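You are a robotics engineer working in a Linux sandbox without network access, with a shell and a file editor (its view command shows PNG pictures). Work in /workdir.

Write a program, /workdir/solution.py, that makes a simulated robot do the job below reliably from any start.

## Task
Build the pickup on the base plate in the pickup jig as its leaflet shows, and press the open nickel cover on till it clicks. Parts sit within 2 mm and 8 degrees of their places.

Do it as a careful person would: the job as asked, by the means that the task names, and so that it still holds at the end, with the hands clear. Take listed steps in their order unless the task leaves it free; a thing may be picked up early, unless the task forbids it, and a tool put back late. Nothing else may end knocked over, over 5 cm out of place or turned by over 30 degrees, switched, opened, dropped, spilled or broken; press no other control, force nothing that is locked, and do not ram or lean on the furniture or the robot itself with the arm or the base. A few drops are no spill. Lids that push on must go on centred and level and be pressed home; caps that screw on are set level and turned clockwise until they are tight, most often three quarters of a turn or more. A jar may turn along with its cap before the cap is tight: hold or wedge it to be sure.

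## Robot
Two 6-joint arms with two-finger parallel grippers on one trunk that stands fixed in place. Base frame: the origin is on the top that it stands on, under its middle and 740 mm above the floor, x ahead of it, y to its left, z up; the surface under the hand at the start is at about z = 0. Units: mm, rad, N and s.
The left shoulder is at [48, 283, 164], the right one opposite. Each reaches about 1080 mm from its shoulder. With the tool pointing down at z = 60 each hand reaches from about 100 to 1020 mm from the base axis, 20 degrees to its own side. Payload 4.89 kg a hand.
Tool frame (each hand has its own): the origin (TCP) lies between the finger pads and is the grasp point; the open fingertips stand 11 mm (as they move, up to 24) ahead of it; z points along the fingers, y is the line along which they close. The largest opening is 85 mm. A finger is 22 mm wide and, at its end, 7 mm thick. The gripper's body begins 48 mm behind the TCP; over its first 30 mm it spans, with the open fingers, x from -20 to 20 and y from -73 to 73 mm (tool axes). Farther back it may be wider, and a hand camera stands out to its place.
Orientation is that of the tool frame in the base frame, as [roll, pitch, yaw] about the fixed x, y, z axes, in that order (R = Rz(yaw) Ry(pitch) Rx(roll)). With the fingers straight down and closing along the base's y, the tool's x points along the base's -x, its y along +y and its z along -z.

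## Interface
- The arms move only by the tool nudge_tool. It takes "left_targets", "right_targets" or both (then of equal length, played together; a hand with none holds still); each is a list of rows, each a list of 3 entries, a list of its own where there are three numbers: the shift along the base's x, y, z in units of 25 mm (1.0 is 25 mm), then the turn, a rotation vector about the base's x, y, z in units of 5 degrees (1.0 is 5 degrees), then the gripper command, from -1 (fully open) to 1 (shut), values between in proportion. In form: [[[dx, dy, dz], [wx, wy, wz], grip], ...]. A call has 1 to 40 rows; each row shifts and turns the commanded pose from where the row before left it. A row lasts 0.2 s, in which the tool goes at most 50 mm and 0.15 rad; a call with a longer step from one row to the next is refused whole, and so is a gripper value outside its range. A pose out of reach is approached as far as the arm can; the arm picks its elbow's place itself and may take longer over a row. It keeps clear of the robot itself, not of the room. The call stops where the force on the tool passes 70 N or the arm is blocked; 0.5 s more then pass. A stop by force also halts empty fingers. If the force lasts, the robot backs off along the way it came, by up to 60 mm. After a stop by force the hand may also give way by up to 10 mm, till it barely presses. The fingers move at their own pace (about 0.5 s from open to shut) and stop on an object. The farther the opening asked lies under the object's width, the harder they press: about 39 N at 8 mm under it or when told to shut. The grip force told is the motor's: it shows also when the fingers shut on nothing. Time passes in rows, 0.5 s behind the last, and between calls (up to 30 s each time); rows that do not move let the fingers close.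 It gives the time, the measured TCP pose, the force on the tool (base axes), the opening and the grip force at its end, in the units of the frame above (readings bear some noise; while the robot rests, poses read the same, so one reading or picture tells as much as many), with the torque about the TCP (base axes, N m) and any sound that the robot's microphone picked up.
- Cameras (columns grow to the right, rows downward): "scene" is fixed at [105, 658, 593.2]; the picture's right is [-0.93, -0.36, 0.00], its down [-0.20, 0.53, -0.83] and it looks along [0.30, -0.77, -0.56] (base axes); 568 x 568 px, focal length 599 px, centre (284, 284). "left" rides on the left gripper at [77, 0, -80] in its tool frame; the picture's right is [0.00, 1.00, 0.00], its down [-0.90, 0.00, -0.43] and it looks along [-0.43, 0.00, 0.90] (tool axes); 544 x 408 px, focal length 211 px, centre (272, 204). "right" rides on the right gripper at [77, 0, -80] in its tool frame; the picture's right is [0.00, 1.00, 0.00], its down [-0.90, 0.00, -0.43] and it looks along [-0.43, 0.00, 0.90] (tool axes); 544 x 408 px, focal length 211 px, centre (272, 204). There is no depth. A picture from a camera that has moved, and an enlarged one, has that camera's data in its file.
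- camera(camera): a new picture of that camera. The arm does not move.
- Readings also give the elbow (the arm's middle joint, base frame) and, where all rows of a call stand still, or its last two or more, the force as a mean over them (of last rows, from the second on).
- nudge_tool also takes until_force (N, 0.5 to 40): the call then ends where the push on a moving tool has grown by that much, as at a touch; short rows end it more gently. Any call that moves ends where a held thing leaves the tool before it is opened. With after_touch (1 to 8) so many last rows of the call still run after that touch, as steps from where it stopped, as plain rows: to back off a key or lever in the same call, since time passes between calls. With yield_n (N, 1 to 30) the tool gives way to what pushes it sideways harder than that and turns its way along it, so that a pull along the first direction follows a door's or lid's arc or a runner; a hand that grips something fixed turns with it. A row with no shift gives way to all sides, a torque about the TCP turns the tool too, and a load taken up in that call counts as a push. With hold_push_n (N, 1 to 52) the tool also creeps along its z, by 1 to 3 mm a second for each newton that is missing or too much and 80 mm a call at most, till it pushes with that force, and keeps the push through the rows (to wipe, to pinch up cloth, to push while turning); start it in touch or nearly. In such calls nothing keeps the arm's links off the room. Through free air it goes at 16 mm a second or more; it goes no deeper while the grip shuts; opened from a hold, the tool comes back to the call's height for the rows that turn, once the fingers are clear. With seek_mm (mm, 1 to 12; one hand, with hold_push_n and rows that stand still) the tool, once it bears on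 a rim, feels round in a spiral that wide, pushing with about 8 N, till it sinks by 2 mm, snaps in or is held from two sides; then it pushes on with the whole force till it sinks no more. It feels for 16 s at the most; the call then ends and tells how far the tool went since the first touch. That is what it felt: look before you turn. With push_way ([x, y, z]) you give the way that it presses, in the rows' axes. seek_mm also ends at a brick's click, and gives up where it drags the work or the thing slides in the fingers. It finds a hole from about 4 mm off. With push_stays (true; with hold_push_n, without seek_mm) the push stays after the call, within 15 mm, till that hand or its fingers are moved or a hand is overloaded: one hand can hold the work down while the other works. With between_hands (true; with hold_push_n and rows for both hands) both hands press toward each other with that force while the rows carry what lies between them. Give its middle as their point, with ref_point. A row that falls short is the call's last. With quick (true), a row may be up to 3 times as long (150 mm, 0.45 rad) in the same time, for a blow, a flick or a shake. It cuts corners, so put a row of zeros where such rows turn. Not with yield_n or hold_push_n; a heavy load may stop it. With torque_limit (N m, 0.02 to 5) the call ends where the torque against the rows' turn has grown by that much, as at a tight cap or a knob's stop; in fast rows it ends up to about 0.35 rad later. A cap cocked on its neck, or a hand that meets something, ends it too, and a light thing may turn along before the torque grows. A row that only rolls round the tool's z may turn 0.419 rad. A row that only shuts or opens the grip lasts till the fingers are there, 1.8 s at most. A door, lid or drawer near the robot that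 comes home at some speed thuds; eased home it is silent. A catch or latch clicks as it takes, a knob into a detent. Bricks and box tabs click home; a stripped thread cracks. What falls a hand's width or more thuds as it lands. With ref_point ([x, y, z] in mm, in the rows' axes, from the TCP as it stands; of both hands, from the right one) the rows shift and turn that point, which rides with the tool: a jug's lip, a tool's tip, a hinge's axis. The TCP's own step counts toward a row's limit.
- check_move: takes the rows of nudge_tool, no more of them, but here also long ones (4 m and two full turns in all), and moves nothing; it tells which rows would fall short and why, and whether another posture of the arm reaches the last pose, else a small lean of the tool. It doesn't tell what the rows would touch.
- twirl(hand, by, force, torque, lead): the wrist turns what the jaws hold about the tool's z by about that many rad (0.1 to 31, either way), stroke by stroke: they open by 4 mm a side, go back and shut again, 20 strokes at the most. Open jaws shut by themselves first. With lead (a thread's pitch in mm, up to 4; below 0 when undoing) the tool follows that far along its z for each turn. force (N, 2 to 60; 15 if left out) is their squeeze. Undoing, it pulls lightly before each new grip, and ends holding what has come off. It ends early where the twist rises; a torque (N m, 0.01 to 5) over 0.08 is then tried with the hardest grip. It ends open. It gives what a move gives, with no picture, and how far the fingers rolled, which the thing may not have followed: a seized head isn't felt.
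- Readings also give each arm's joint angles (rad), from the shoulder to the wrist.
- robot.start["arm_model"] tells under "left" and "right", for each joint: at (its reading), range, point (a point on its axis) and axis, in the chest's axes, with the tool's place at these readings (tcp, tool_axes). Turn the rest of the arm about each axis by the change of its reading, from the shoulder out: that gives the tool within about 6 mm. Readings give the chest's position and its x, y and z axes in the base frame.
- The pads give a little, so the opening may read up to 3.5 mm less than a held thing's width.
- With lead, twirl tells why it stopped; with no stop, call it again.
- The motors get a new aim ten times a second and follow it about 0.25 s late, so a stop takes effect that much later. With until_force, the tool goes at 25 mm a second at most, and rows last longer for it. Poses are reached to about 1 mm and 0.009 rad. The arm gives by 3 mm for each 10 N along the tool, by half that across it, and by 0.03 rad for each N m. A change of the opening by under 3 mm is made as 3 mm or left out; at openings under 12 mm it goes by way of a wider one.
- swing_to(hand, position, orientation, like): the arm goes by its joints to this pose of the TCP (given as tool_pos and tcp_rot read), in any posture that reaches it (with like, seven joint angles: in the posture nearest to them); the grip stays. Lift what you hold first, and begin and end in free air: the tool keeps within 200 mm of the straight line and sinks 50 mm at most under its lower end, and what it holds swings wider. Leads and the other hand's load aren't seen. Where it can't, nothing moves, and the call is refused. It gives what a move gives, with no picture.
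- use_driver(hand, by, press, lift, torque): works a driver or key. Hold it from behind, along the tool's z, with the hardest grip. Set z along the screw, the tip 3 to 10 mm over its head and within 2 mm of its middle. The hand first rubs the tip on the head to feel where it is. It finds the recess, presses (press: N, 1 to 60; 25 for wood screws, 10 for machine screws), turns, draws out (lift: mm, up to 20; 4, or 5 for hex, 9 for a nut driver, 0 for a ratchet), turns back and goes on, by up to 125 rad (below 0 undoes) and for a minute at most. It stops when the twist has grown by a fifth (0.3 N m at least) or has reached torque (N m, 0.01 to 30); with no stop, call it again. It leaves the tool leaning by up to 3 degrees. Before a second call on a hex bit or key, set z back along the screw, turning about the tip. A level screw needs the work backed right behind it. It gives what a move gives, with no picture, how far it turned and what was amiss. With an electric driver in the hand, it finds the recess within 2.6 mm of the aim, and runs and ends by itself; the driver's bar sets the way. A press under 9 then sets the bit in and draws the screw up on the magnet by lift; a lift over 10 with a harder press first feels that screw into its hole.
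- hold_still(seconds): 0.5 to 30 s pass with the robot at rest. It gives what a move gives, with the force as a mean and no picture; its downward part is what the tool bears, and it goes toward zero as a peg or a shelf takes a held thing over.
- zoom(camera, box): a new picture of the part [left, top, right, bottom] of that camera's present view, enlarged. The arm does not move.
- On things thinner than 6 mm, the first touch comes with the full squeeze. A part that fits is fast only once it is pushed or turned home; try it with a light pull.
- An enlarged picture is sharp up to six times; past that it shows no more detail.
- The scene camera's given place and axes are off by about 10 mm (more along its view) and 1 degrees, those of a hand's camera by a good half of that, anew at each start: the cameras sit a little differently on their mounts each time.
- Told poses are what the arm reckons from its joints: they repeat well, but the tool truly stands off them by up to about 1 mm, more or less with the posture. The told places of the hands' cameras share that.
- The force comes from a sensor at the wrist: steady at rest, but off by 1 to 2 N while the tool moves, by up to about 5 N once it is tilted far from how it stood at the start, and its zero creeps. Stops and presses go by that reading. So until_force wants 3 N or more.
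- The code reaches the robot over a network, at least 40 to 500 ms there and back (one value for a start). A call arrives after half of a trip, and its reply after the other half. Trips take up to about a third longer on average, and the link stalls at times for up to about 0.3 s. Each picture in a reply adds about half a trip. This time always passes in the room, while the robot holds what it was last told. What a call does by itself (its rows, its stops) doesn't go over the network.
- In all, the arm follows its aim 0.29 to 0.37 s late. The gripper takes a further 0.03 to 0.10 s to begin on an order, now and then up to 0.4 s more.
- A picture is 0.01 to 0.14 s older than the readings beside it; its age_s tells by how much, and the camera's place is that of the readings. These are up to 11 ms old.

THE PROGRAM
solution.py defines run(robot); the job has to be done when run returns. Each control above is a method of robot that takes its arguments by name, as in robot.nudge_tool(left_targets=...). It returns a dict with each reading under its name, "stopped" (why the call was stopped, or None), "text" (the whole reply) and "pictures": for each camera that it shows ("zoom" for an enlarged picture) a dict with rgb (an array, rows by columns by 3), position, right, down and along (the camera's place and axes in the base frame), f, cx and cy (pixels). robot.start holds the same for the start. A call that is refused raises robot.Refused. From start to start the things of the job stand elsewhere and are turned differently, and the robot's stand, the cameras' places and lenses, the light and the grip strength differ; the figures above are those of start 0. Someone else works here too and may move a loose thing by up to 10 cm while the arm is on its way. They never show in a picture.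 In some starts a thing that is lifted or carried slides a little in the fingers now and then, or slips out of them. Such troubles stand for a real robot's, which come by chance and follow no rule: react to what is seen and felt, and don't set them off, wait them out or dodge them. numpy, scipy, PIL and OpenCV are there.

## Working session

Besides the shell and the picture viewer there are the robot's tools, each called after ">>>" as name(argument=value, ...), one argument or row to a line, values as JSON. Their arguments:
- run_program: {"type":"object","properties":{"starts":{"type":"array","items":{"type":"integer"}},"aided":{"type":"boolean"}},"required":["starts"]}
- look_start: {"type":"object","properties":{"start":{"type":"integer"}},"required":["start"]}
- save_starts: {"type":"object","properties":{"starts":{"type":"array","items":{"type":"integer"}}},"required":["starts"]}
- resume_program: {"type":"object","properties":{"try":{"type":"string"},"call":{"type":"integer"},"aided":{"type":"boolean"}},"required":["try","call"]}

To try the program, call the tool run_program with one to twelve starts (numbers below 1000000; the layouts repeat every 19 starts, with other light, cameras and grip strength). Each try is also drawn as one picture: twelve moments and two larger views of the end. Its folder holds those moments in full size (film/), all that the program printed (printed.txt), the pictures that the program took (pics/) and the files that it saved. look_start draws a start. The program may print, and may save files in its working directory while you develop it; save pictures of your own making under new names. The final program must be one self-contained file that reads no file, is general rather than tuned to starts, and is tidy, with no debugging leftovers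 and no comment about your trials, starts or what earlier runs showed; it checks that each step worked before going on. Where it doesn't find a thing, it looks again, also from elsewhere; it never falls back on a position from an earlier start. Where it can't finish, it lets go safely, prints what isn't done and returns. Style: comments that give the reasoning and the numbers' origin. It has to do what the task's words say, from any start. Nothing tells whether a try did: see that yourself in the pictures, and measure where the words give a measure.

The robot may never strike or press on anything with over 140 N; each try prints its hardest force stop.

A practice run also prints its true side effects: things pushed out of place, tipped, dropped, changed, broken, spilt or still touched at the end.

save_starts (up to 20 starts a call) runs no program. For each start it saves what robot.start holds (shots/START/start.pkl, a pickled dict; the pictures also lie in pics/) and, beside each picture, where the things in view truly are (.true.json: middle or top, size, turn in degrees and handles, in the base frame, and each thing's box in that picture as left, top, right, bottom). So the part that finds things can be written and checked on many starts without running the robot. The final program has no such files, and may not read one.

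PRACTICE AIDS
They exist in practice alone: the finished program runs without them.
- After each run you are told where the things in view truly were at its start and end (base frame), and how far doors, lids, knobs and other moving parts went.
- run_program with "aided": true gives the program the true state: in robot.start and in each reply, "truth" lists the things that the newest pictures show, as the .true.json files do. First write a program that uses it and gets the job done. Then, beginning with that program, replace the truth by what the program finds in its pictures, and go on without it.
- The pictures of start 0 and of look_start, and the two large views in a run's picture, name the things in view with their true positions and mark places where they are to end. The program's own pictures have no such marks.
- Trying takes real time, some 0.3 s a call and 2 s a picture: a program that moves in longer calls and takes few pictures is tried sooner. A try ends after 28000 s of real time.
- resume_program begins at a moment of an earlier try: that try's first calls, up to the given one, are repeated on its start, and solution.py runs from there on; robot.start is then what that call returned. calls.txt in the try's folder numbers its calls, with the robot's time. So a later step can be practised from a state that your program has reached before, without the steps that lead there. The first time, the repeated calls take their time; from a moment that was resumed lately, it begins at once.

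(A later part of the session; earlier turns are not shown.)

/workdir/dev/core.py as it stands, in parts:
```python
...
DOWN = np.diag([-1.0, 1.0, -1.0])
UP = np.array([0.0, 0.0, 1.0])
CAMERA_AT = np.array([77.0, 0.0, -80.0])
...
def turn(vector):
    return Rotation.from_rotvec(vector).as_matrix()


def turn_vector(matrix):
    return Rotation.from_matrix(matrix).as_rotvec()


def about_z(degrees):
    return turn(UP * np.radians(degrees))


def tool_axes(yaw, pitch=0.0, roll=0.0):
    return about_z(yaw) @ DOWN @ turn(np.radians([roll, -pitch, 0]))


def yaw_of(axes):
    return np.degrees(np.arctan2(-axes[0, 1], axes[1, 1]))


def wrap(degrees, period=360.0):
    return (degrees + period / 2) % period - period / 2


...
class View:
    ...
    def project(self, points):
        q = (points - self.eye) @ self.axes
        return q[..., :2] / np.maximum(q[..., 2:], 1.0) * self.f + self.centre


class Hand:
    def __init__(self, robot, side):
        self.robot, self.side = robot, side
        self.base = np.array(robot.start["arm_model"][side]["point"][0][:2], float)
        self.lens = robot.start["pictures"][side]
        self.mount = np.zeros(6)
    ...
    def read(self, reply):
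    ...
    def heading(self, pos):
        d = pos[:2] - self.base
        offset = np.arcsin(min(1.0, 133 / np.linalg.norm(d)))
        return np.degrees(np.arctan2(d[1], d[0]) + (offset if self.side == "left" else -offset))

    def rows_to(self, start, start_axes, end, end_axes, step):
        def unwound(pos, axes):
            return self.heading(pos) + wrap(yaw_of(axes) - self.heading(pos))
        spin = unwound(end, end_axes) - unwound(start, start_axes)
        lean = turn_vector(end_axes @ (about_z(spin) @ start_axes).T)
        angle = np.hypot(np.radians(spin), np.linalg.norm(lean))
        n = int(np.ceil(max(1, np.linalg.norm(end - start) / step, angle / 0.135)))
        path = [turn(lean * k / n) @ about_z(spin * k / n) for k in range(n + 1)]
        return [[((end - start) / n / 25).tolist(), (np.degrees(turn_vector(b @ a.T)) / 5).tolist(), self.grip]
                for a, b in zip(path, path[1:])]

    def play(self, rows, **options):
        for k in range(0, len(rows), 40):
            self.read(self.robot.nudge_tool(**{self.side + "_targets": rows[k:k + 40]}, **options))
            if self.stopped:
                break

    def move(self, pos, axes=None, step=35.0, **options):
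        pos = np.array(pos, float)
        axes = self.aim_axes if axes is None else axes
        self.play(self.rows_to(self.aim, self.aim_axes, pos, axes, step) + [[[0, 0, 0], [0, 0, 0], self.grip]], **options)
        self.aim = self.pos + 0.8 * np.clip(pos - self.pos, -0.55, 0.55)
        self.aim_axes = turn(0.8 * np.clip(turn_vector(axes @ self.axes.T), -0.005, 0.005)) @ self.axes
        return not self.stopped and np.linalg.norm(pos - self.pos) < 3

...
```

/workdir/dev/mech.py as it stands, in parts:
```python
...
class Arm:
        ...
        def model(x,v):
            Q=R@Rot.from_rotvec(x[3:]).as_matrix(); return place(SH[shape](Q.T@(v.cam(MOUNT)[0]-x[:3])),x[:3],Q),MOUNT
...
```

View /workdir/pics/a.png

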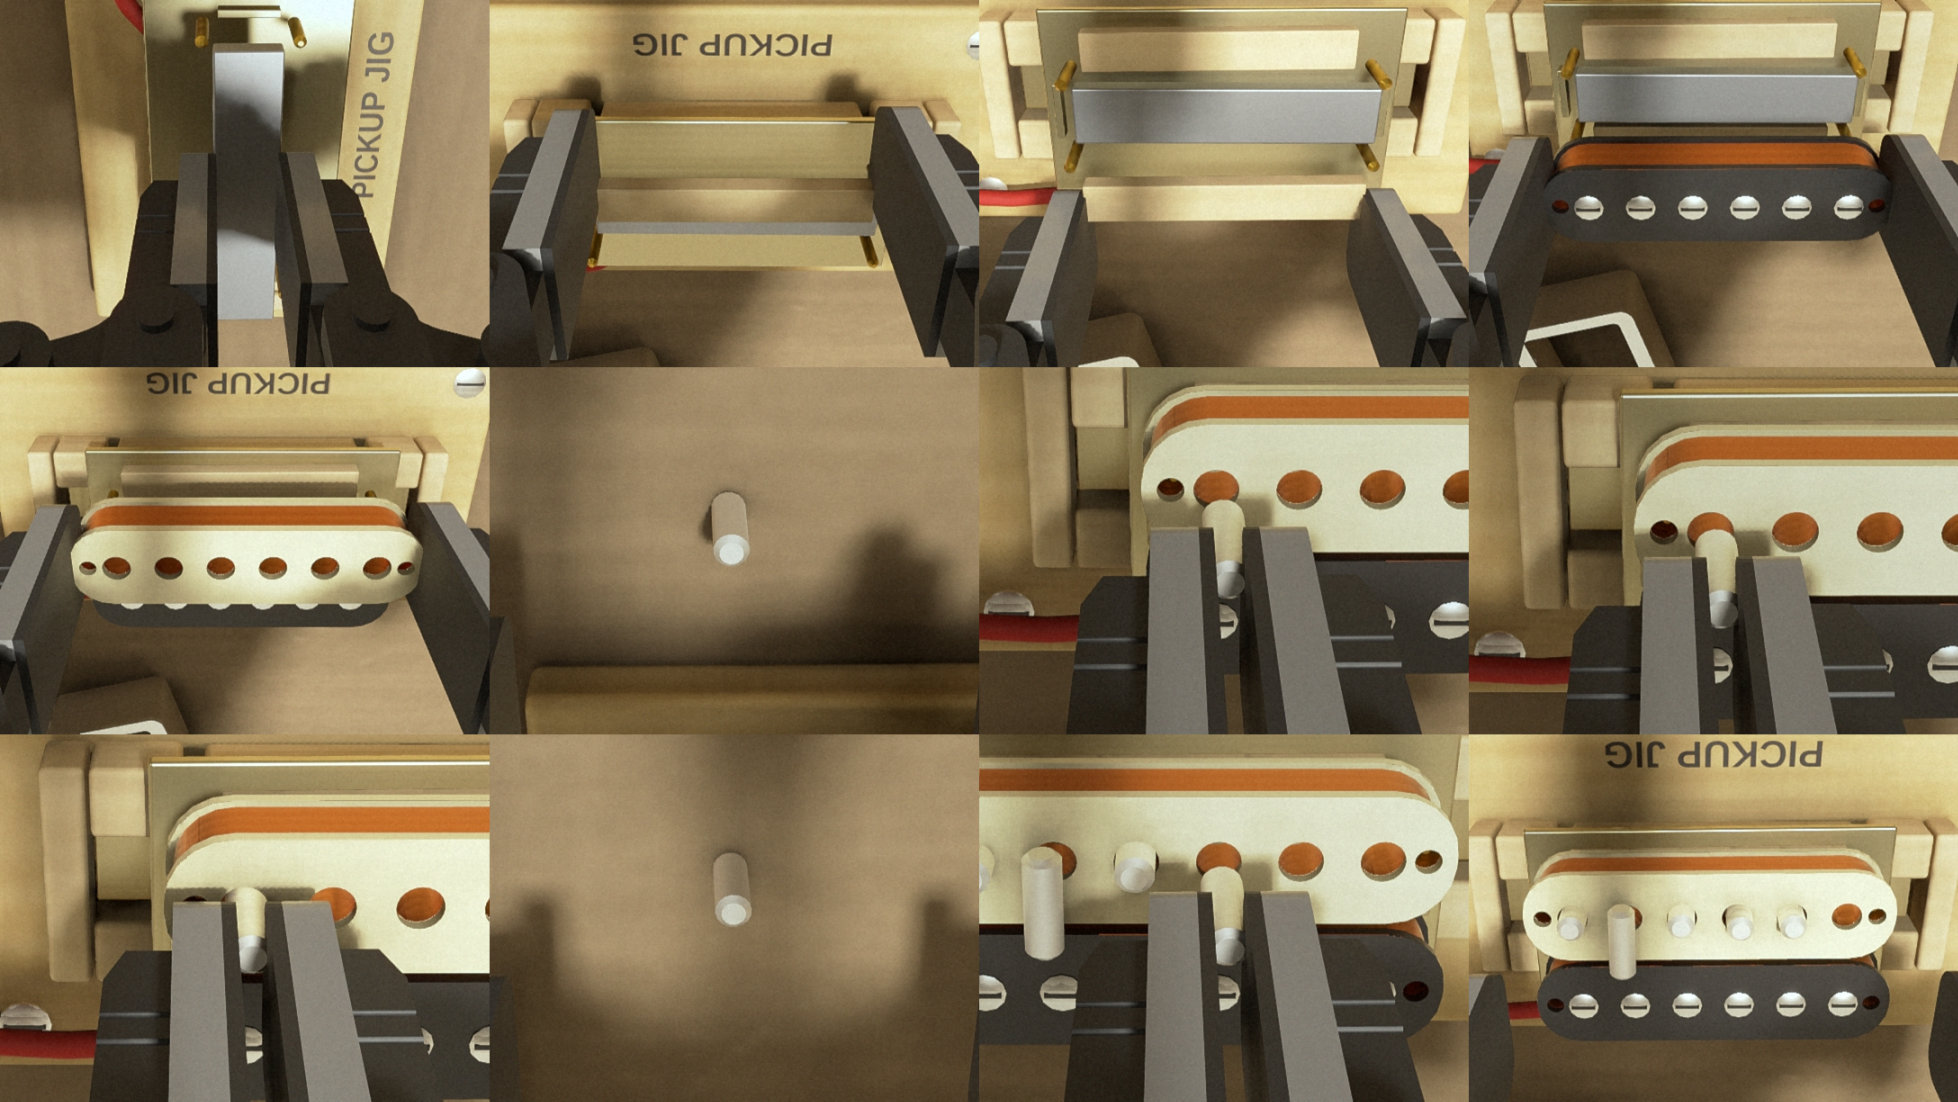

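```bash
cd /workdir; python - <<'E'
s=open('dev/core.py').read()
a=s.index('    def rows_to'); b=s.index('    def play')
s=s[:a]+'''    def keep_off(self, pos, distance):
        d = pos[:2] - self.base
        return np.r_[self.base + d * max(1.0, distance / np.linalg.norm(d)), pos[2]]

    def rows_to(self, start, start_axes, end, end_axes, step):
        def unwound(pos, axes):
            return self.heading(pos) + wrap(yaw_of(axes) - self.heading(pos))
        spin = unwound(end, end_axes) - unwound(start, start_axes)
        lean = turn_vector(end_axes @ (about_z(spin) @ start_axes).T)
        radius = min(320.0, *(np.linalg.norm(p[:2] - self.base) for p in (start, end)))
        way = np.array([self.keep_off(p, radius) for p in np.linspace(start, end, 50)])
        along = np.r_[0, np.cumsum(np.linalg.norm(np.diff(way, axis=0), axis=1) + 1e-9)]
        angle = np.hypot(np.radians(spin), np.linalg.norm(lean))
        shares = np.linspace(0, 1, 1 + int(np.ceil(max(along[-1] / step, angle / 0.135))))
        shifts = np.diff([np.interp(shares * along[-1], along, c) for c in way.T]).T
        turns = [turn(lean * s) @ about_z(spin * s) for s in shares]
        return [[(shift / 25).tolist(), (np.degrees(turn_vector(b @ a.T)) / 5).tolist(), self.grip]
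                for shift, a, b in zip(shifts, turns, turns[1:])]

    def overlook(self, point, height):
        point = np.asarray(point, float)
        eye = self.keep_off(np.r_[point[:2], height], 280.0)
        axes = turn(np.cross(-UP, (point - eye) / np.linalg.norm(point - eye))) @ DOWN
        return self.move(eye - axes @ CAMERA_AT, axes)

'''+s[b:]
open('dev/core.py','w').write(s)
E
cat > dev/vis.py <<'E'


def line(a, b, count, trim=0.5):
    a, b = np.array(a, float), np.array(b, float)
    way = (b - a) / np.linalg.norm(b - a)
    return np.c_[np.linspace(a + trim * way, b - trim * way, count), np.tile(way, (count, 1))]


def arc(centre, radius, count, start=0.0, end=2 * np.pi):
    a = start + (np.arange(count) + 0.5) / count * (end - start)
    flat = np.zeros(count)
    return np.c_[np.c_[np.cos(a), np.sin(a), flat] * radius + centre, -np.sin(a), np.cos(a), flat]


def outline(a, b, radius, counts, z=0.0):
    across, along, corner = counts
    edges = []
    for k, (i, j) in enumerate(((1, 1), (-1, 1), (-1, -1), (1, -1))):
        edges.append(arc([i * (a - radius), j * (b - radius), z], radius, corner, k * np.pi / 2, (k + 1) * np.pi / 2))
    for s in (1, -1):
        edges.append(line([s * a, -s * b, z], [s * a, s * b, z], along, radius + 0.6))
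        edges.append(line([s * a, s * b, z], [-s * a, s * b, z], across, radius + 0.6))
    return np.vstack(edges)


def flanks(centre, radius, low, high, eye, count):
    way = np.array([eye[1] - centre[1], centre[0] - eye[0]])
    way *= radius / max(np.linalg.norm(way), 1e-9)
    return np.vstack([line([*(centre + way), low], [*(centre + way), high], count),
                      line([*(centre - way), high], [*(centre - way), low], count)])


def plate_edges(eye):
    pins = [flanks(np.array([a * 9.12, b * 30.86]), 1.165, 1.2, 9.3, eye, 10) for a in (-1, 1) for b in (-1, 1)]
    return np.vstack([outline(20.9, 36.8, 0.4, (20, 36, 0))] + pins)


def placed(edges, pos, axes):
    return np.c_[edges[:, :3] @ axes.T + pos, edges[:, 3:] @ axes.T]


def nearest_edges(view, pixels, normals, reach):
    steps = np.arange(-reach - 2, reach + 2.01, 0.5)
    along = np.c_[-normals[:, 1], normals[:, 0]]
    profile = 0
    for side in (-1.5, 0, 1.5):
        at = (pixels[:, None] + steps[:, None] * normals[:, None] + side * along[:, None]).astype(np.float32)
        profile = profile + cv2.remap(view.image, at[..., 0], at[..., 1], cv2.INTER_LINEAR,
                                      borderMode=cv2.BORDER_REPLICATE) / 3
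    slope, steps = np.linalg.norm(profile[:, 2:] - profile[:, :-2], axis=2), steps[1:-1]
    middle = slope[:, 1:-1]
    peaks = (middle >= slope[:, :-2]) & (middle > slope[:, 2:])
    merit = peaks * np.sqrt(middle) * np.exp(-0.5 * (steps[1:-1] / reach) ** 2)
    best, rows = merit.argmax(1) + 1, np.arange(len(pixels))
    a, b, c = (slope[rows, best + k] for k in (-1, 0, 1))
    offsets = steps[best] + 0.25 * (a - c) / np.minimum(a - 2 * b + c, -1e-6)
    return offsets, np.clip((b - 0.12) / 0.3, 0, 1) * (merit.max(1) > 0)


def adjust(model, spread, views, reaches):
    spread = np.array(spread, float)
    free = np.flatnonzero(spread)
    x = np.zeros(len(spread))
    for reach in reaches:
        slopes, offsets, weights = [], [], []
        for view in views:
            edges = model(x, view)
            pixels = view.project(edges[:, :3])
            along = view.project(edges[:, :3] + 0.05 * edges[:, 3:]) - pixels
            normals = np.c_[along[:, 1], -along[:, 0]] / (np.linalg.norm(along, axis=1, keepdims=True) + 1e-12)
            shown = view.shows(edges[:, :3])
            offset, weight = nearest_edges(view, pixels, normals, reach)
            nudged = [view.project(model(x + 1e-3 * spread * (np.arange(len(x)) == i), view)[:, :3]) for i in free]
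            slopes.append((1e3 * ((np.array(nudged) - pixels) * normals).sum(2)).T[shown])
            offsets.append(offset[shown])
            weights.append(weight[shown])
        slopes, offsets, weights = np.vstack(slopes), np.concatenate(offsets), np.concatenate(weights)
        step = np.zeros(len(free))
        for _ in range(8):
            w = weights / (1 + ((offsets - slopes @ step) / max(0.5, reach / 4)) ** 2) ** 2
            step = np.linalg.solve((slopes.T * w) @ slopes + np.eye(len(free)),
                                   (slopes.T * w) @ offsets - x[free] / spread[free])
        x[free] += step * spread[free]
    agree = (np.abs(offsets - slopes @ step) < 1.0) * weights
    return x, agree.sum() / max(len(agree), 20)
E
python - <<'E'
s=open('/workdir/dev/core.py').read()
s=s.replace('''+ self.centre


class Hand''','''+ self.centre

    def shows(self, points):
        pixels = self.project(points)
        return ((pixels > 3) & (pixels < np.array(self.rgb.shape[1::-1]) - 4)).all(-1)


class Hand''')
open('/workdir/dev/core.py','w').write(s)
E
cat > dev/off.py <<'E'
# offline helpers
import pickle,glob,sys,time,json
exec(open('/workdir/dev/core.py').read()); exec(open('/workdir/dev/vis.py').read())
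np.set_printoptions(precision=2,suppress=True,linewidth=200)
def sheet(ims,nc,out='/workdir/pics/a.png',sc=1):
    h=max(i.shape[0] for i in ims);w=max(i.shape[1] for i in ims); W=np.zeros((h*((len(ims)+nc-1)//nc),w*nc,3),np.uint8)
    for k,i in enumerate(ims): W[h*(k//nc):h*(k//nc)+i.shape[0],w*(k%nc):w*(k%nc)+i.shape[1]]=i
    cv2.imwrite(out,cv2.resize(W,None,fx=sc,fy=sc,interpolation=cv2.INTER_AREA)[...,::-1])
def draw(v,E,sc=1,text='',im=None,col=(0,255,255)):
    im=cv2.resize(v.rgb,None,fx=sc,fy=sc,interpolation=cv2.INTER_CUBIC).copy() if im is None else im
    if E is not None:
      for u in v.project(E[:,:3]): cv2.circle(im,tuple(np.round(np.clip(((u+.5)*sc-.5),-999,9999)*8).astype(int)),7,col,-1,cv2.LINE_AA,3)
    cv2.putText(im,text,(4,16),0,.55,(0,255,0),1,cv2.LINE_AA); return im
E
cat > /tmp/a.py <<'E'
exec(open('/workdir/dev/off.py').read())
sheet([l['pic']['rgb'] for l in pickle.load(open('runs/012_start9/log.pkl','rb'))['log'] if l['tag']=='cal'],3)
E
python /tmp/a.py
```

```text
(no output)
```

View /workdir/pics/a.png

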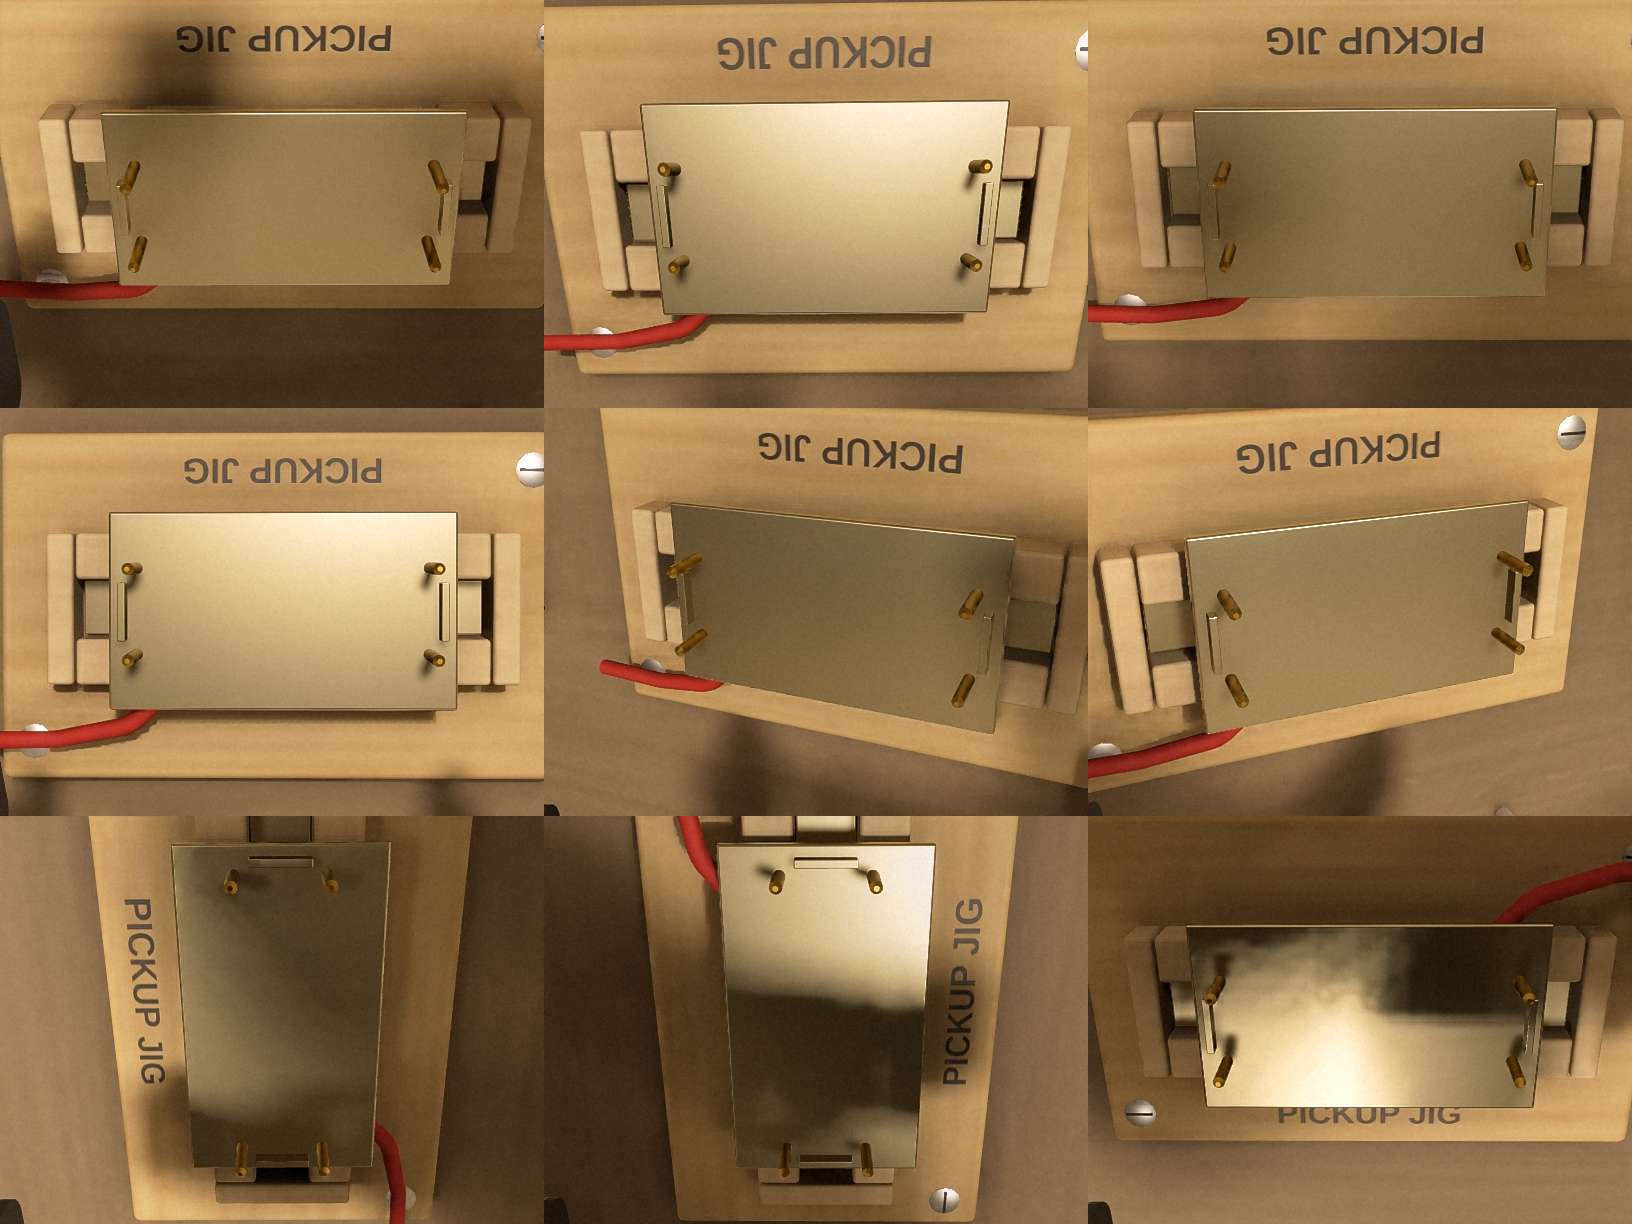

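```bash
cd /workdir; cat > dev/collect.py <<'E'


import pickle
JY=[0,500,0,50,100,-100,0,-50,-100,50,0,0,0,-100,0,0,0,-50,-100]
def run(robot):
    log=[]; truth={}
    def note(r):
        for t in r.get('truth') or []:
            truth[(t['name'],tuple(np.round(np.array(t['centre'])/3)))]=t
    note(robot.start)
    H={s:Hand(robot,s) for s in ('left','right')}
    def keep(tag,h,r,key='zoom'):
        note(r); log.append(dict(tag=tag,pic=r['pictures'][key],pos=h.pos,axes=h.axes,side=h.side,truth=r.get('truth'),w=h.width))
    def look(tag,h,p,span): h.look(p,span); keep(tag,h,h.last)
    try:
        for s,h in H.items():
            if not h.move(h.keep_off(np.array([330,h.pos[1],400]),330)): print('park',s,h.pos,h.stopped)
        for s,h in H.items(): keep('wide',h,robot.camera(camera=s),s)
        keep('scene',h,robot.camera(camera='scene'),'scene')
        sp=[t['centre'] for t in truth.values() if t['name']=='maple spacer']
        J=np.array([334 if max(c[0] for c in sp)>335 else 284, round((np.mean([c[1] for c in sp])-150)/50)*50, 26.])
        print('J',J)
        h,o=sorted(H.values(),key=lambda h:abs(np.linalg.norm(J[:2]-h.base)-580)+(h.side=='left')); sg=1 if h.side=='left' else -1
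        if not o.move([80,-sg*750,420],tool_axes(-sg*90)): print('park2',o.pos,o.stopped)
        def go(p,R):
            if not h.move(p,R): print('short',np.round(p),np.round(h.pos),round(yaw_of(R)),h.stopped)
        def over(p,z):
            if not h.overlook(p,z): print('short over',np.round(p),np.round(h.pos),h.stopped)
        over(J,340); look('jig',h,J,345)
        a0=h.heading(J); print('heading',a0)
        for yaw,pitch,roll,dx,dy,dz in ((0,0,0,70,0,55),(0,0,0,0,0,130),(0,0,0,0,0,55),(0,-25,0,0,0,60),(0,0,22,20,0,60),(0,0,-22,20,0,60),(-90,0,0,20,0,55),(90,0,0,20,0,55),(180,0,0,20,0,55)):
            R=tool_axes(yaw,pitch,roll)
            if abs(wrap(yaw-a0))>160: continue
            p=J+about_z(yaw)@[dx,dy,0]-R[:,2]*dz
            go(p,R); look('cal',h,J,120)
        go([J[0],J[1],260],tool_axes(0))
        for i,x in enumerate((J[0]+130,J[0]-20,J[0]-170)):
            for y in (-240,0,240)[::1-2*(i%2)]:
                over([x,J[1]+y,0],360); look('survey',h,[x,J[1]+y,0],345)
        seen=[]
        for t in list(truth.values()):
            n=t['name']; c=np.array(t['centre'])
            if n not in ('pole slug','black screw coil','cream slug coil','open nickel cover','bar magnet','maple spacer'): continue
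            if any(np.linalg.norm(c-q)<6 for q in seen): continue
            seen.append(c)
            yaw=0 if n=='pole slug' else wrap(t['yaw']+(0 if n=='bar magnet' else 90),180)
            top=c+[0,0,t['size'][2]/2]
            go([*h.aim[:2],max(h.aim[2],120)],h.aim_axes); over(c,280); look('top '+n,h,c,160)
            R=tool_axes(yaw)
            if np.linalg.norm(c[:2]-h.base)<265: continue
            go([c[0],c[1],120],R); go(top+[0,0,30],R); look('near '+n,h,c,110 if n!='pole slug' else 40)
        go([*h.aim[:2],150],h.aim_axes)
    finally:
        pickle.dump(dict(log=log,truth=list(truth.values()),start=robot.start['pictures'],J=J),open('log.pkl','wb')); print(' '*2500)
E
cat dev/core.py dev/collect.py > solution.py
```

```text
(no output)
```

>>> run_program(
  starts=[19,20,21,22,23,24,25,26,27,28],
  aided=true,
)

```text
start 19: the program ran to its end; ended at 158 s after 118 calls; force stops 0; side effects: none; picture: runs/014_start19/film.png
truly, at the start (base frame, mm): bar magnet middle [306.0, 158.0, 16.0], turned -92.0 degrees; maple spacer middle [278.0, 150.0, 16.0], turned -90.0 degrees; maple spacer middle [362.0, 150.0, 16.0], turned -90.0 degrees; cream slug coil middle [454.0, -200.0, 6.0], turned -1.0 degrees; black screw coil middle [205.0, -15.0, 6.0], turned -102.0 degrees; pole slug middle [250.0, 25.0, 7.0], turned -124.0 degrees; pole slug middle [307.0, 235.0, 7.0], turned 97.0 degrees; pole slug middle [268.0, -35.0, 7.0], turned 145.0 degrees; pole slug middle [168.0, -99.0, 7.0], turned 49.0 degrees; pole slug middle [506.0, -127.0, 7.0], turned -170.0 degrees; pole slug middle [439.0, -125.0, 7.0], turned 94.0 degrees; open nickel cover middle [457.0, -32.0, 9.0], turned 16.0 degrees; pickup leaflet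 middle [629.0, 0.0, 133.0], turned -90.0 degrees; brass tuner washer middle [400.0, 340.0, 15.0], turned -90.0 degrees; brass tuner washer middle [400.0, 380.0, 15.0], turned -90.0 degrees; brass tuner washer middle [400.0, 420.0, 15.0], turned -90.0 degrees
truly, at the end (base frame, mm): bar magnet middle [306.0, 158.0, 16.0], turned -92.0 degrees; maple spacer middle [278.0, 150.0, 16.0], turned -90.0 degrees; maple spacer middle [362.0, 150.0, 16.0], turned -90.0 degrees; cream slug coil middle [454.0, -200.0, 6.0], turned -1.0 degrees; black screw coil middle [205.0, -15.0, 6.0], turned -102.0 degrees; pole slug middle [250.0, 25.0, 7.0], turned -124.0 degrees; pole slug middle [307.0, 235.0, 7.0], turned 97.0 degrees; pole slug middle [268.0, -35.0, 7.0], turned 145.0 degrees; pole slug middle [168.0, -99.0, 7.0], turned 49.0 degrees; pole slug middle [506.0, -127.0, 7.0], turned -170.0 degrees; pole slug middle [439.0, -125.0, 7.0], turned 94.0 degrees; open nickel cover middle [457.0, -32.0, 9.0], turned 16.0 degrees; pickup base plate middle [341.0, -13.0, 24.0], turned -90.0 degrees; pickup leaflet middle [629.0, 0.0, 133.0], turned -90.0 degrees; cracked bridge middle [355.0, -350.0, 8.0], turned -90.0 degrees; brass tuner washer middle [400.0, 340.0, 15.0], turned -90.0 degrees

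start 20: the program ran to its end; ended at 196 s after 109 calls; force stops 0; side effects: none; picture: runs/014_start20/film.png
truly, at the start (base frame, mm): bar magnet middle [329.0, 648.0, 16.0], turned -97.0 degrees; maple spacer middle [278.0, 650.0, 16.0], turned -90.0 degrees; maple spacer middle [362.0, 650.0, 16.0], turned -90.0 degrees; cream slug coil middle [296.0, 742.0, 6.0], turned -109.0 degrees; black screw coil middle [236.0, 492.0, 6.0], turned 24.0 degrees; pole slug middle [233.0, 301.0, 7.0], turned 82.0 degrees; open nickel cover middle [401.0, 746.0, 9.0], turned -169.0 degrees; brass thumb screw middle [320.0, 53.0, 62.0], turned -90.0 degrees; cover plate middle [320.0, -20.0, 66.0], turned -90.0 degrees; brass thumb screw middle [320.0, -93.0, 62.0], turned -90.0 degrees; resonator ukulele middle [320.0, -177.0, 39.0], turned -90.0 degrees; cracked bridge middle [355.0, 150.0, 8.0], turned -90.0 degrees; tuner nut middle [250.0, 918.0, 3.0], turned -90.0 degrees; tuner nut middle [250.0, 868.0, 3.0], turned -90.0 degrees; tuner nut middle [250.0, 968.0, 3.0], turned -90.0 degrees; ukulele tuner middle [319.0, 918.0, 21.0], turned -90.0 degrees
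truly, at the end (base frame, mm): bar magnet middle [329.0, 648.0, 16.0], turned -97.0 degrees; maple spacer middle [278.0, 650.0, 16.0], turned -90.0 degrees; maple spacer middle [362.0, 650.0, 16.0], turned -90.0 degrees; cream slug coil middle [296.0, 742.0, 6.0], turned -109.0 degrees; black screw coil middle [236.0, 492.0, 6.0], turned 24.0 degrees; pole slug middle [413.0, 249.0, 7.0], turned -95.0 degrees; open nickel cover middle [401.0, 746.0, 9.0], turned -169.0 degrees; cracked bridge middle [355.0, 150.0, 8.0], turned -90.0 degrees; brass thumb screw middle [320.0, 53.0, 62.0], turned -90.0 degrees; pickup base plate middle [341.0, 487.0, 24.0], turned -90.0 degrees; cover plate middle [320.0, -20.0, 66.0], turned -90.0 degrees; new bridge middle [320.0, -20.0, 58.0], turned -90.0 degrees; pickup leaflet middle [621.0, 516.0, 133.0], turned -89.0 degrees; resonator ukulele middle [320.0, -177.0, 39.0], turned -90.0 degrees; brass thumb screw middle [320.0, -93.0, 62.0], turned -90.0 degrees; resonator leaflet middle [629.0, -100.0, 133.0], turned -90.0 degrees

start 21: the program ran to its end; ended at 170 s after 115 calls; force stops 0; side effects: none; picture: runs/014_start21/film.png
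truly, at the start (base frame, mm): bar magnet middle [327.0, 156.0, 16.0], turned -91.0 degrees; maple spacer middle [282.0, 151.0, 16.0], turned -91.0 degrees; maple spacer middle [362.0, 150.0, 16.0], turned -90.0 degrees; cream slug coil middle [200.0, -128.0, 6.0], turned 24.0 degrees; black screw coil middle [178.0, -225.0, 6.0], turned -91.0 degrees; pole slug middle [455.0, 105.0, 7.0], turned 155.0 degrees; open nickel cover middle [460.0, -135.0, 9.0], turned 89.0 degrees; pickup leaflet middle [614.0, 61.0, 133.0], turned -86.0 degrees; tuner leaflet middle [629.0, 610.0, 133.0], turned -90.0 degrees; brass tuner washer middle [400.0, 340.0, 15.0], turned -90.0 degrees; white bone nut middle [465.0, 475.0, 5.0], turned -90.0 degrees; brass tuner washer middle [400.0, 380.0, 15.0], turned -90.0 degrees; brass tuner washer middle [400.0, 420.0, 15.0], turned -90.0 degrees; brass tuner washer middle [400.0, 460.0, 15.0], turned -90.0 degrees; cracked bridge middle [355.0, -350.0, 8.0], turned -90.0 degrees; ukulele tuner middle [319.0, 318.0, 21.0], turned -90.0 degrees
truly, at the end (base frame, mm): bar magnet middle [327.0, 156.0, 16.0], turned -91.0 degrees; maple spacer middle [282.0, 151.0, 16.0], turned -91.0 degrees; maple spacer middle [362.0, 150.0, 16.0], turned -90.0 degrees; cream slug coil middle [200.0, -128.0, 6.0], turned 24.0 degrees; black screw coil middle [178.0, -225.0, 6.0], turned -91.0 degrees; pole slug middle [474.0, -76.0, 7.0], turned 27.0 degrees; pole slug middle [455.0, 105.0, 7.0], turned 155.0 degrees; pole slug middle [438.0, -60.0, 7.0], turned 34.0 degrees; open nickel cover middle [460.0, -135.0, 9.0], turned 89.0 degrees; pickup base plate middle [341.0, -13.0, 24.0], turned -90.0 degrees; pickup leaflet middle [614.0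, 61.0, 133.0], turned -86.0 degrees; cracked bridge middle [355.0, -350.0, 8.0], turned -90.0 degrees; brass thumb screw middle [320.0, -447.0, 62.0], turned -90.0 degrees; ukulele tuner middle [319.0, 318.0, 21.0], turned -90.0 degrees; brass tuner washer middle [400.0, 340.0, 15.0], turned -90.0 degrees; tuner nut middle [250.0, 318.0, 3.0], turned -90.0 degrees

start 22: the program ran to its end; ended at 186 s after 118 calls; force stops 0; side effects: none; picture: runs/014_start22/film.png
truly, at the start (base frame, mm): bar magnet middle [279.0, 205.0, 16.0], turned -90.0 degrees; maple spacer middle [228.0, 200.0, 16.0], turned -90.0 degrees; maple spacer middle [312.0, 200.0, 16.0], turned -90.0 degrees; cream slug coil middle [426.0, 158.0, 6.0], turned 102.0 degrees; black screw coil middle [146.0, 123.0, 6.0], turned -80.0 degrees; pole slug middle [371.0, 150.0, 7.0], turned -53.0 degrees; pole slug middle [371.0, -91.0, 7.0], turned -105.0 degrees; pole slug middle [408.0, 103.0, 7.0], turned 62.0 degrees; open nickel cover middle [152.0, -81.0, 9.0], turned 63.0 degrees; pickup leaflet middle [578.0, 84.0, 133.0], turned -91.0 degrees; brass tuner washer middle [350.0, 390.0, 15.0], turned -90.0 degrees; brass tuner washer middle [350.0, 430.0, 15.0], turned -90.0 degrees; cracked bridge middle [305.0, -300.0, 8.0], turned -90.0 degrees; brass tuner washer middle [350.0, 470.0, 15.0], turned -90.0 degrees; white bone nut middle [415.0, 525.0, 5.0], turned -90.0 degrees; brass tuner washer middle [350.0, 510.0, 15.0], turned -90.0 degrees
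truly, at the end (base frame, mm): bar magnet middle [279.0, 205.0, 16.0], turned -90.0 degrees; maple spacer middle [228.0, 200.0, 16.0], turned -90.0 degrees; maple spacer middle [312.0, 200.0, 16.0], turned -90.0 degrees; cream slug coil middle [426.0, 158.0, 6.0], turned 102.0 degrees; black screw coil middle [146.0, 123.0, 6.0], turned -80.0 degrees; pole slug middle [371.0, 150.0, 7.0], turned -53.0 degrees; pole slug middle [336.0, -192.0, 7.0], turned 148.0 degrees; pole slug middle [408.0, 103.0, 7.0], turned 62.0 degrees; pole slug middle [332.0, -218.0, 7.0], turned -146.0 degrees; pole slug middle [258.0, -195.0, 7.0], turned -166.0 degrees; open nickel cover middle [152.0, -81.0, 9.0], turned 63.0 degrees; cracked bridge middle [305.0, -300.0, 8.0], turned -90.0 degrees; brass thumb screw middle [270.0, -397.0, 62.0], turned -90.0 degrees; pickup base plate middle [291.0, 37.0, 24.0], turned -90.0 degrees; cover plate middle [270.0, -470.0, 66.0], turned -90.0 degrees; resonator ukulele middle [270.0, -627.0, 39.0], turned -90.0 degrees

start 23: the program ran to its end; ended at 203 s after 130 calls; force stops 0; side effects: none; picture: runs/014_start23/film.png
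truly, at the start (base frame, mm): bar magnet middle [320.0, 250.0, 16.0], turned -90.0 degrees; maple spacer middle [278.0, 250.0, 16.0], turned -90.0 degrees; maple spacer middle [360.0, 249.0, 16.0], turned -86.0 degrees; cream slug coil middle [414.0, -42.0, 6.0], turned -130.0 degrees; black screw coil middle [208.0, -7.0, 6.0], turned 85.0 degrees; pole slug middle [394.0, -157.0, 7.0], turned -178.0 degrees; open nickel cover middle [450.0, 147.0, 9.0], turned 107.0 degrees; resonator leaflet middle [629.0, -500.0, 133.0], turned -90.0 degrees; pickup leaflet middle [623.0, 120.0, 133.0], turned -91.0 degrees; brass tuner washer middle [400.0, 440.0, 15.0], turned -90.0 degrees; pickup base plate middle [341.0, 87.0, 24.0], turned -90.0 degrees; brass tuner washer middle [400.0, 480.0, 15.0], turned -90.0 degrees; ukulele tuner middle [319.0, 418.0, 21.0], turned -90.0 degrees; brass tuner washer middle [400.0, 520.0, 15.0], turned -90.0 degrees; ukulele tuner middle [319.0, 468.0, 21.0], turned -90.0 degrees; tuner nut middle [250.0, 418.0, 3.0], turned -90.0 degrees
truly, at the end (base frame, mm): bar magnet middle [320.0, 250.0, 16.0], turned -90.0 degrees; maple spacer middle [278.0, 250.0, 16.0], turned -90.0 degrees; maple spacer middle [360.0, 249.0, 16.0], turned -86.0 degrees; cream slug coil middle [414.0, -42.0, 6.0], turned -130.0 degrees; black screw coil middle [208.0, -7.0, 6.0], turned 85.0 degrees; pole slug middle [379.0, 184.0, 7.0], turned -162.0 degrees; pole slug middle [214.0, -144.0, 7.0], turned 65.0 degrees; pole slug middle [229.0, 125.0, 7.0], turned -128.0 degrees; pole slug middle [259.0, 142.0, 7.0], turned 130.0 degrees; open nickel cover middle [470.0, 49.0, 9.0], turned 102.0 degrees; cracked bridge middle [355.0, -250.0, 8.0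], turned -90.0 degrees; brass thumb screw middle [320.0, -347.0, 62.0], turned -90.0 degrees; pickup base plate middle [341.0, 87.0, 24.0], turned -90.0 degrees; cover plate middle [320.0, -420.0, 66.0], turned -90.0 degrees; new bridge middle [320.0, -420.0, 58.0], turned -90.0 degrees; resonator ukulele middle [320.0, -577.0, 39.0], turned -90.0 degrees

start 24: the program ran to its end; ended at 172 s after 118 calls; force stops 0; side effects: none; picture: runs/014_start24/film.png
truly, at the start (base frame, mm): bar magnet middle [315.0, 45.0, 16.0], turned -91.0 degrees; maple spacer middle [278.0, 50.0, 16.0], turned -90.0 degrees; maple spacer middle [354.0, 52.0, 16.0], turned -89.0 degrees; cream slug coil middle [191.0, -1.0, 6.0], turned -165.0 degrees; black screw coil middle [175.0, -70.0, 6.0], turned -73.0 degrees; pole slug middle [423.0, -10.0, 7.0], turned -131.0 degrees; pole slug middle [494.0, -138.0, 7.0], turned 163.0 degrees; open nickel cover middle [434.0, -197.0, 9.0], turned 46.0 degrees; pickup leaflet middle [623.0, 20.0, 133.0], turned -91.0 degrees; brass tuner washer middle [400.0, 240.0, 15.0], turned -90.0 degrees; brass tuner washer middle [400.0, 280.0, 15.0], turned -90.0 degrees; brass tuner washer middle [400.0, 320.0, 15.0], turned -90.0 degrees; white bone nut middle [465.0, 375.0, 5.0], turned -90.0 degrees; brass tuner washer middle [400.0, 360.0, 15.0], turned -90.0 degrees; tuner leaflet middle [629.0, 510.0, 133.0], turned -90.0 degrees; ukulele tuner middle [319.0, 218.0, 21.0], turned -90.0 degrees
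truly, at the end (base frame, mm): bar magnet middle [315.0, 45.0, 16.0], turned -91.0 degrees; maple spacer middle [278.0, 50.0, 16.0], turned -90.0 degrees; maple spacer middle [354.0, 52.0, 16.0], turned -89.0 degrees; cream slug coil middle [191.0, -1.0, 6.0], turned -165.0 degrees; black screw coil middle [175.0, -70.0, 6.0], turned -73.0 degrees; pole slug middle [224.0, -78.0, 7.0], turned 74.0 degrees; open nickel cover middle [434.0, -197.0, 9.0], turned 46.0 degrees; pickup base plate middle [341.0, -113.0, 24.0], turned -90.0 degrees; tuner nut middle [250.0, 218.0, 3.0], turned -90.0 degrees; ukulele tuner middle [319.0, 218.0, 21.0], turned -90.0 degrees; tuner nut middle [250.0, 268.0, 3.0], turned -90.0 degrees; ukulele tuner middle [319.0, 268.0, 21.0], turned -90.0 degrees; brass tuner washer middle [400.0, 240.0, 15.0], turned -90.0 degrees; pickup leaflet middle [623.0, 20.0, 133.0], turned -91.0 degrees; tuner nut middle [250.0, 318.0, 3.0], turned -90.0 degrees; ukulele tuner middle [319.0, 318.0, 21.0], turned -90.0 degrees

start 25: the program ran to its end; ended at 181 s after 115 calls; force stops 0; side effects: none; picture: runs/014_start25/film.png
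truly, at the start (base frame, mm): bar magnet middle [324.0, 153.0, 16.0], turned -90.0 degrees; maple spacer middle [284.0, 150.0, 16.0], turned -91.0 degrees; maple spacer middle [362.0, 150.0, 16.0], turned -90.0 degrees; cream slug coil middle [227.0, 54.0, 6.0], turned -55.0 degrees; black screw coil middle [450.0, -4.0, 6.0], turned 78.0 degrees; pole slug middle [475.0, 75.0, 7.0], turned 6.0 degrees; pole slug middle [182.0, -234.0, 7.0], turned 58.0 degrees; open nickel cover middle [416.0, -229.0, 9.0], turned 80.0 degrees; resonator leaflet middle [629.0, -600.0, 133.0], turned -90.0 degrees; tuner leaflet middle [628.0, 610.0, 133.0], turned -90.0 degrees; cracked bridge middle [355.0, -350.0, 8.0], turned -90.0 degrees; pickup leaflet middle [629.0, 0.0, 133.0], turned -90.0 degrees; brass thumb screw middle [320.0, -447.0, 62.0], turned -90.0 degrees; white bone nut middle [465.0, 475.0, 5.0], turned -90.0 degrees; cover plate middle [320.0, -520.0, 66.0], turned -90.0 degrees; new bridge middle [320.0, -520.0, 58.0], turned -90.0 degrees
truly, at the end (base frame, mm): bar magnet middle [324.0, 153.0, 16.0], turned -90.0 degrees; maple spacer middle [284.0, 150.0, 16.0], turned -91.0 degrees; maple spacer middle [362.0, 150.0, 16.0], turned -90.0 degrees; cream slug coil middle [227.0, 54.0, 6.0], turned -55.0 degrees; black screw coil middle [450.0, -4.0, 6.0], turned 78.0 degrees; pole slug middle [182.0, -234.0, 7.0], turned 58.0 degrees; pole slug middle [149.0, -19.0, 7.0], turned 48.0 degrees; open nickel cover middle [416.0, -229.0, 9.0], turned 80.0 degrees; pickup base plate middle [341.0, -13.0, 24.0], turned -90.0 degrees; tuner nut middle [250.0, 318.0, 3.0], turned -90.0 degrees; ukulele tuner middle [319.0, 318.0, 21.0], turned -90.0 degrees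; cracked bridge middle [355.0, -350.0, 8.0], turned -90.0 degrees; tuner nut middle [250.0, 368.0, 3.0], turned -90.0 degrees; ukulele tuner middle [319.0, 368.0, 21.0], turned -90.0 degrees

start 26: the program ran to its end; ended at 192 s after 118 calls; force stops 0; side effects: none; picture: runs/014_start26/film.png
truly, at the start (base frame, mm): bar magnet middle [273.0, 99.0, 16.0], turned -81.0 degrees; maple spacer middle [228.0, 100.0, 16.0], turned -90.0 degrees; maple spacer middle [312.0, 100.0, 16.0], turned -90.0 degrees; cream slug coil middle [127.0, -129.0, 6.0], turned 11.0 degrees; black screw coil middle [398.0, -36.0, 6.0], turned -109.0 degrees; pole slug middle [377.0, -126.0, 7.0], turned 173.0 degrees; open nickel cover middle [160.0, 27.0, 9.0], turned 12.0 degrees; pickup leaflet middle [579.0, -50.0, 133.0], turned -90.0 degrees; cracked bridge middle [305.0, -400.0, 8.0], turned -90.0 degrees; brass tuner washer middle [350.0, 290.0, 15.0], turned -90.0 degrees; brass thumb screw middle [270.0, -497.0, 62.0], turned -90.0 degrees; brass tuner washer middle [350.0, 330.0, 15.0], turned -90.0 degrees; brass tuner washer middle [350.0, 370.0, 15.0], turned -90.0 degrees; cover plate middle [270.0, -570.0, 66.0], turned -90.0 degrees; ukulele tuner middle [269.0, 268.0, 21.0], turned -90.0 degrees
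truly, at the end (base frame, mm): bar magnet middle [273.0, 99.0, 16.0], turned -81.0 degrees; maple spacer middle [228.0, 100.0, 16.0], turned -90.0 degrees; maple spacer middle [312.0, 100.0, 16.0], turned -90.0 degrees; cream slug coil middle [127.0, -129.0, 6.0], turned 11.0 degrees; black screw coil middle [398.0, -36.0, 6.0], turned -109.0 degrees; pole slug middle [415.0, -195.0, 7.0], turned -147.0 degrees; open nickel cover middle [160.0, 27.0, 9.0], turned 12.0 degrees; pickup leaflet middle [579.0, -50.0, 133.0], turned -90.0 degrees; pickup base plate middle [291.0, -63.0, 24.0], turned -90.0 degrees; cracked bridge middle [305.0, -400.0, 8.0], turned -90.0 degrees; cover plate middle [270.0, -570.0, 66.0], turned -90.0 degrees; brass thumb screw middle [270.0, -643.0, 62.0], turned -90.0 degrees; scrap tray middle [190.0, -805.0, 11.0], turned -90.0 degrees; resonator ukulele middle [270.0, -727.0, 39.0], turned -90.0 degrees

start 27: the program ran to its end; ended at 164 s after 118 calls; force stops 0; side effects: none; picture: runs/014_start27/film.png
truly, at the start (base frame, mm): bar magnet middle [307.0, 52.0, 16.0], turned -90.0 degrees; maple spacer middle [278.0, 50.0, 16.0], turned -90.0 degrees; maple spacer middle [362.0, 50.0, 16.0], turned -90.0 degrees; cream slug coil middle [460.0, -30.0, 6.0], turned 147.0 degrees; black screw coil middle [473.0, -241.0, 6.0], turned -133.0 degrees; pole slug middle [373.0, 2.0, 6.0], turned -61.0 degrees; pole slug middle [402.0, 13.0, 7.0], turned 135.0 degrees; pole slug middle [389.0, -200.0, 7.0], turned 69.0 degrees; open nickel cover middle [446.0, -113.0, 9.0], turned 67.0 degrees; pickup leaflet middle [629.0, -100.0, 133.0], turned -90.0 degrees; cracked bridge middle [355.0, -450.0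, 8.0], turned -90.0 degrees; brass tuner washer middle [400.0, 240.0, 15.0], turned -90.0 degrees; brass tuner washer middle [400.0, 280.0, 15.0], turned -90.0 degrees; brass tuner washer middle [400.0, 320.0, 15.0], turned -90.0 degrees; white bone nut middle [465.0, 375.0, 5.0], turned -90.0 degrees; brass tuner washer middle [400.0, 360.0, 15.0], turned -90.0 degrees
truly, at the end (base frame, mm): bar magnet middle [307.0, 52.0, 16.0], turned -90.0 degrees; maple spacer middle [278.0, 50.0, 16.0], turned -90.0 degrees; maple spacer middle [362.0, 50.0, 16.0], turned -90.0 degrees; cream slug coil middle [460.0, -30.0, 6.0], turned 147.0 degrees; black screw coil middle [473.0, -241.0, 6.0], turned -133.0 degrees; pole slug middle [256.0, -135.0, 7.0], turned 93.0 degrees; pole slug middle [244.0, -169.0, 7.0], turned 51.0 degrees; open nickel cover middle [446.0, -113.0, 9.0], turned 67.0 degrees; pickup base plate middle [341.0, -113.0, 24.0], turned -90.0 degrees; cracked bridge middle [355.0, -450.0, 8.0], turned -90.0 degrees; pickup leaflet middle [629.0, -100.0, 133.0], turned -90.0 degrees; brass thumb screw middle [320.0, -547.0, 62.0], turned -90.0 degrees; ukulele tuner middle [319.0, 218.0, 21.0], turned -90.0 degrees; brass thumb screw middle [320.0, -693.0, 62.0], turned -90.0 degrees; cover plate middle [320.0, -620.0, 66.0], turned -90.0 degrees

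start 28: the program ran to its end; ended at 212 s after 118 calls; force stops 0; side effects: none; picture: runs/014_start28/film.png
truly, at the start (base frame, mm): bar magnet middle [270.0, 200.0, 16.0], turned -90.0 degrees; maple spacer middle [228.0, 200.0, 16.0], turned -90.0 degrees; maple spacer middle [312.0, 200.0, 16.0], turned -90.0 degrees; black screw coil middle [392.0, 205.0, 6.0], turned 176.0 degrees; pole slug middle [433.0, -7.0, 7.0], turned -136.0 degrees; pole slug middle [449.0, 222.0, 7.0], turned -137.0 degrees; open nickel cover middle [293.0, 310.0, 9.0], turned -8.0 degrees; pickup leaflet middle [580.0, 49.0, 133.0], turned -90.0 degrees; tuner leaflet middle [579.0, 660.0, 133.0], turned -90.0 degrees; white bone nut middle [415.0, 525.0, 5.0], turned -90.0 degrees; cracked bridge middle [305.0, -300.0, 8.0], turned -90.0 degrees; resonator leaflet middle [579.0, -550.0, 133.0], turned -90.0 degrees; pickup base plate middle [291.0, 37.0, 24.0], turned -90.0 degrees
truly, at the end (base frame, mm): bar magnet middle [270.0, 200.0, 16.0], turned -90.0 degrees; maple spacer middle [228.0, 200.0, 16.0], turned -90.0 degrees; maple spacer middle [312.0, 200.0, 16.0], turned -90.0 degrees; cream slug coil middle [97.0, 78.0, 6.0], turned 132.0 degrees; black screw coil middle [423.0, 291.0, 6.0], turned -148.0 degrees; pole slug middle [370.0, 104.0, 7.0], turned 176.0 degrees; pole slug middle [208.0, -65.0, 7.0], turned -116.0 degrees; pole slug middle [449.0, 222.0, 7.0], turned -137.0 degrees; pole slug middle [228.0, -159.0, 7.0], turned 144.0 degrees; pole slug middle [186.0, 4.0, 7.0], turned -157.0 degrees; open nickel cover middle [293.0, 310.0, 9.0], turned -8.0 degrees; cracked bridge middle [305.0, -300.0, 8.0], turned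 -90.0 degrees; pickup base plate middle [291.0, 37.0, 24.0], turned -90.0 degrees; brass thumb screw middle [270.0, -397.0, 62.0], turned -90.0 degrees; cover plate middle [270.0, -470.0, 66.0], turned -90.0 degrees; resonator ukulele middle [270.0, -627.0, 39.0], turned -90.0 degrees
```

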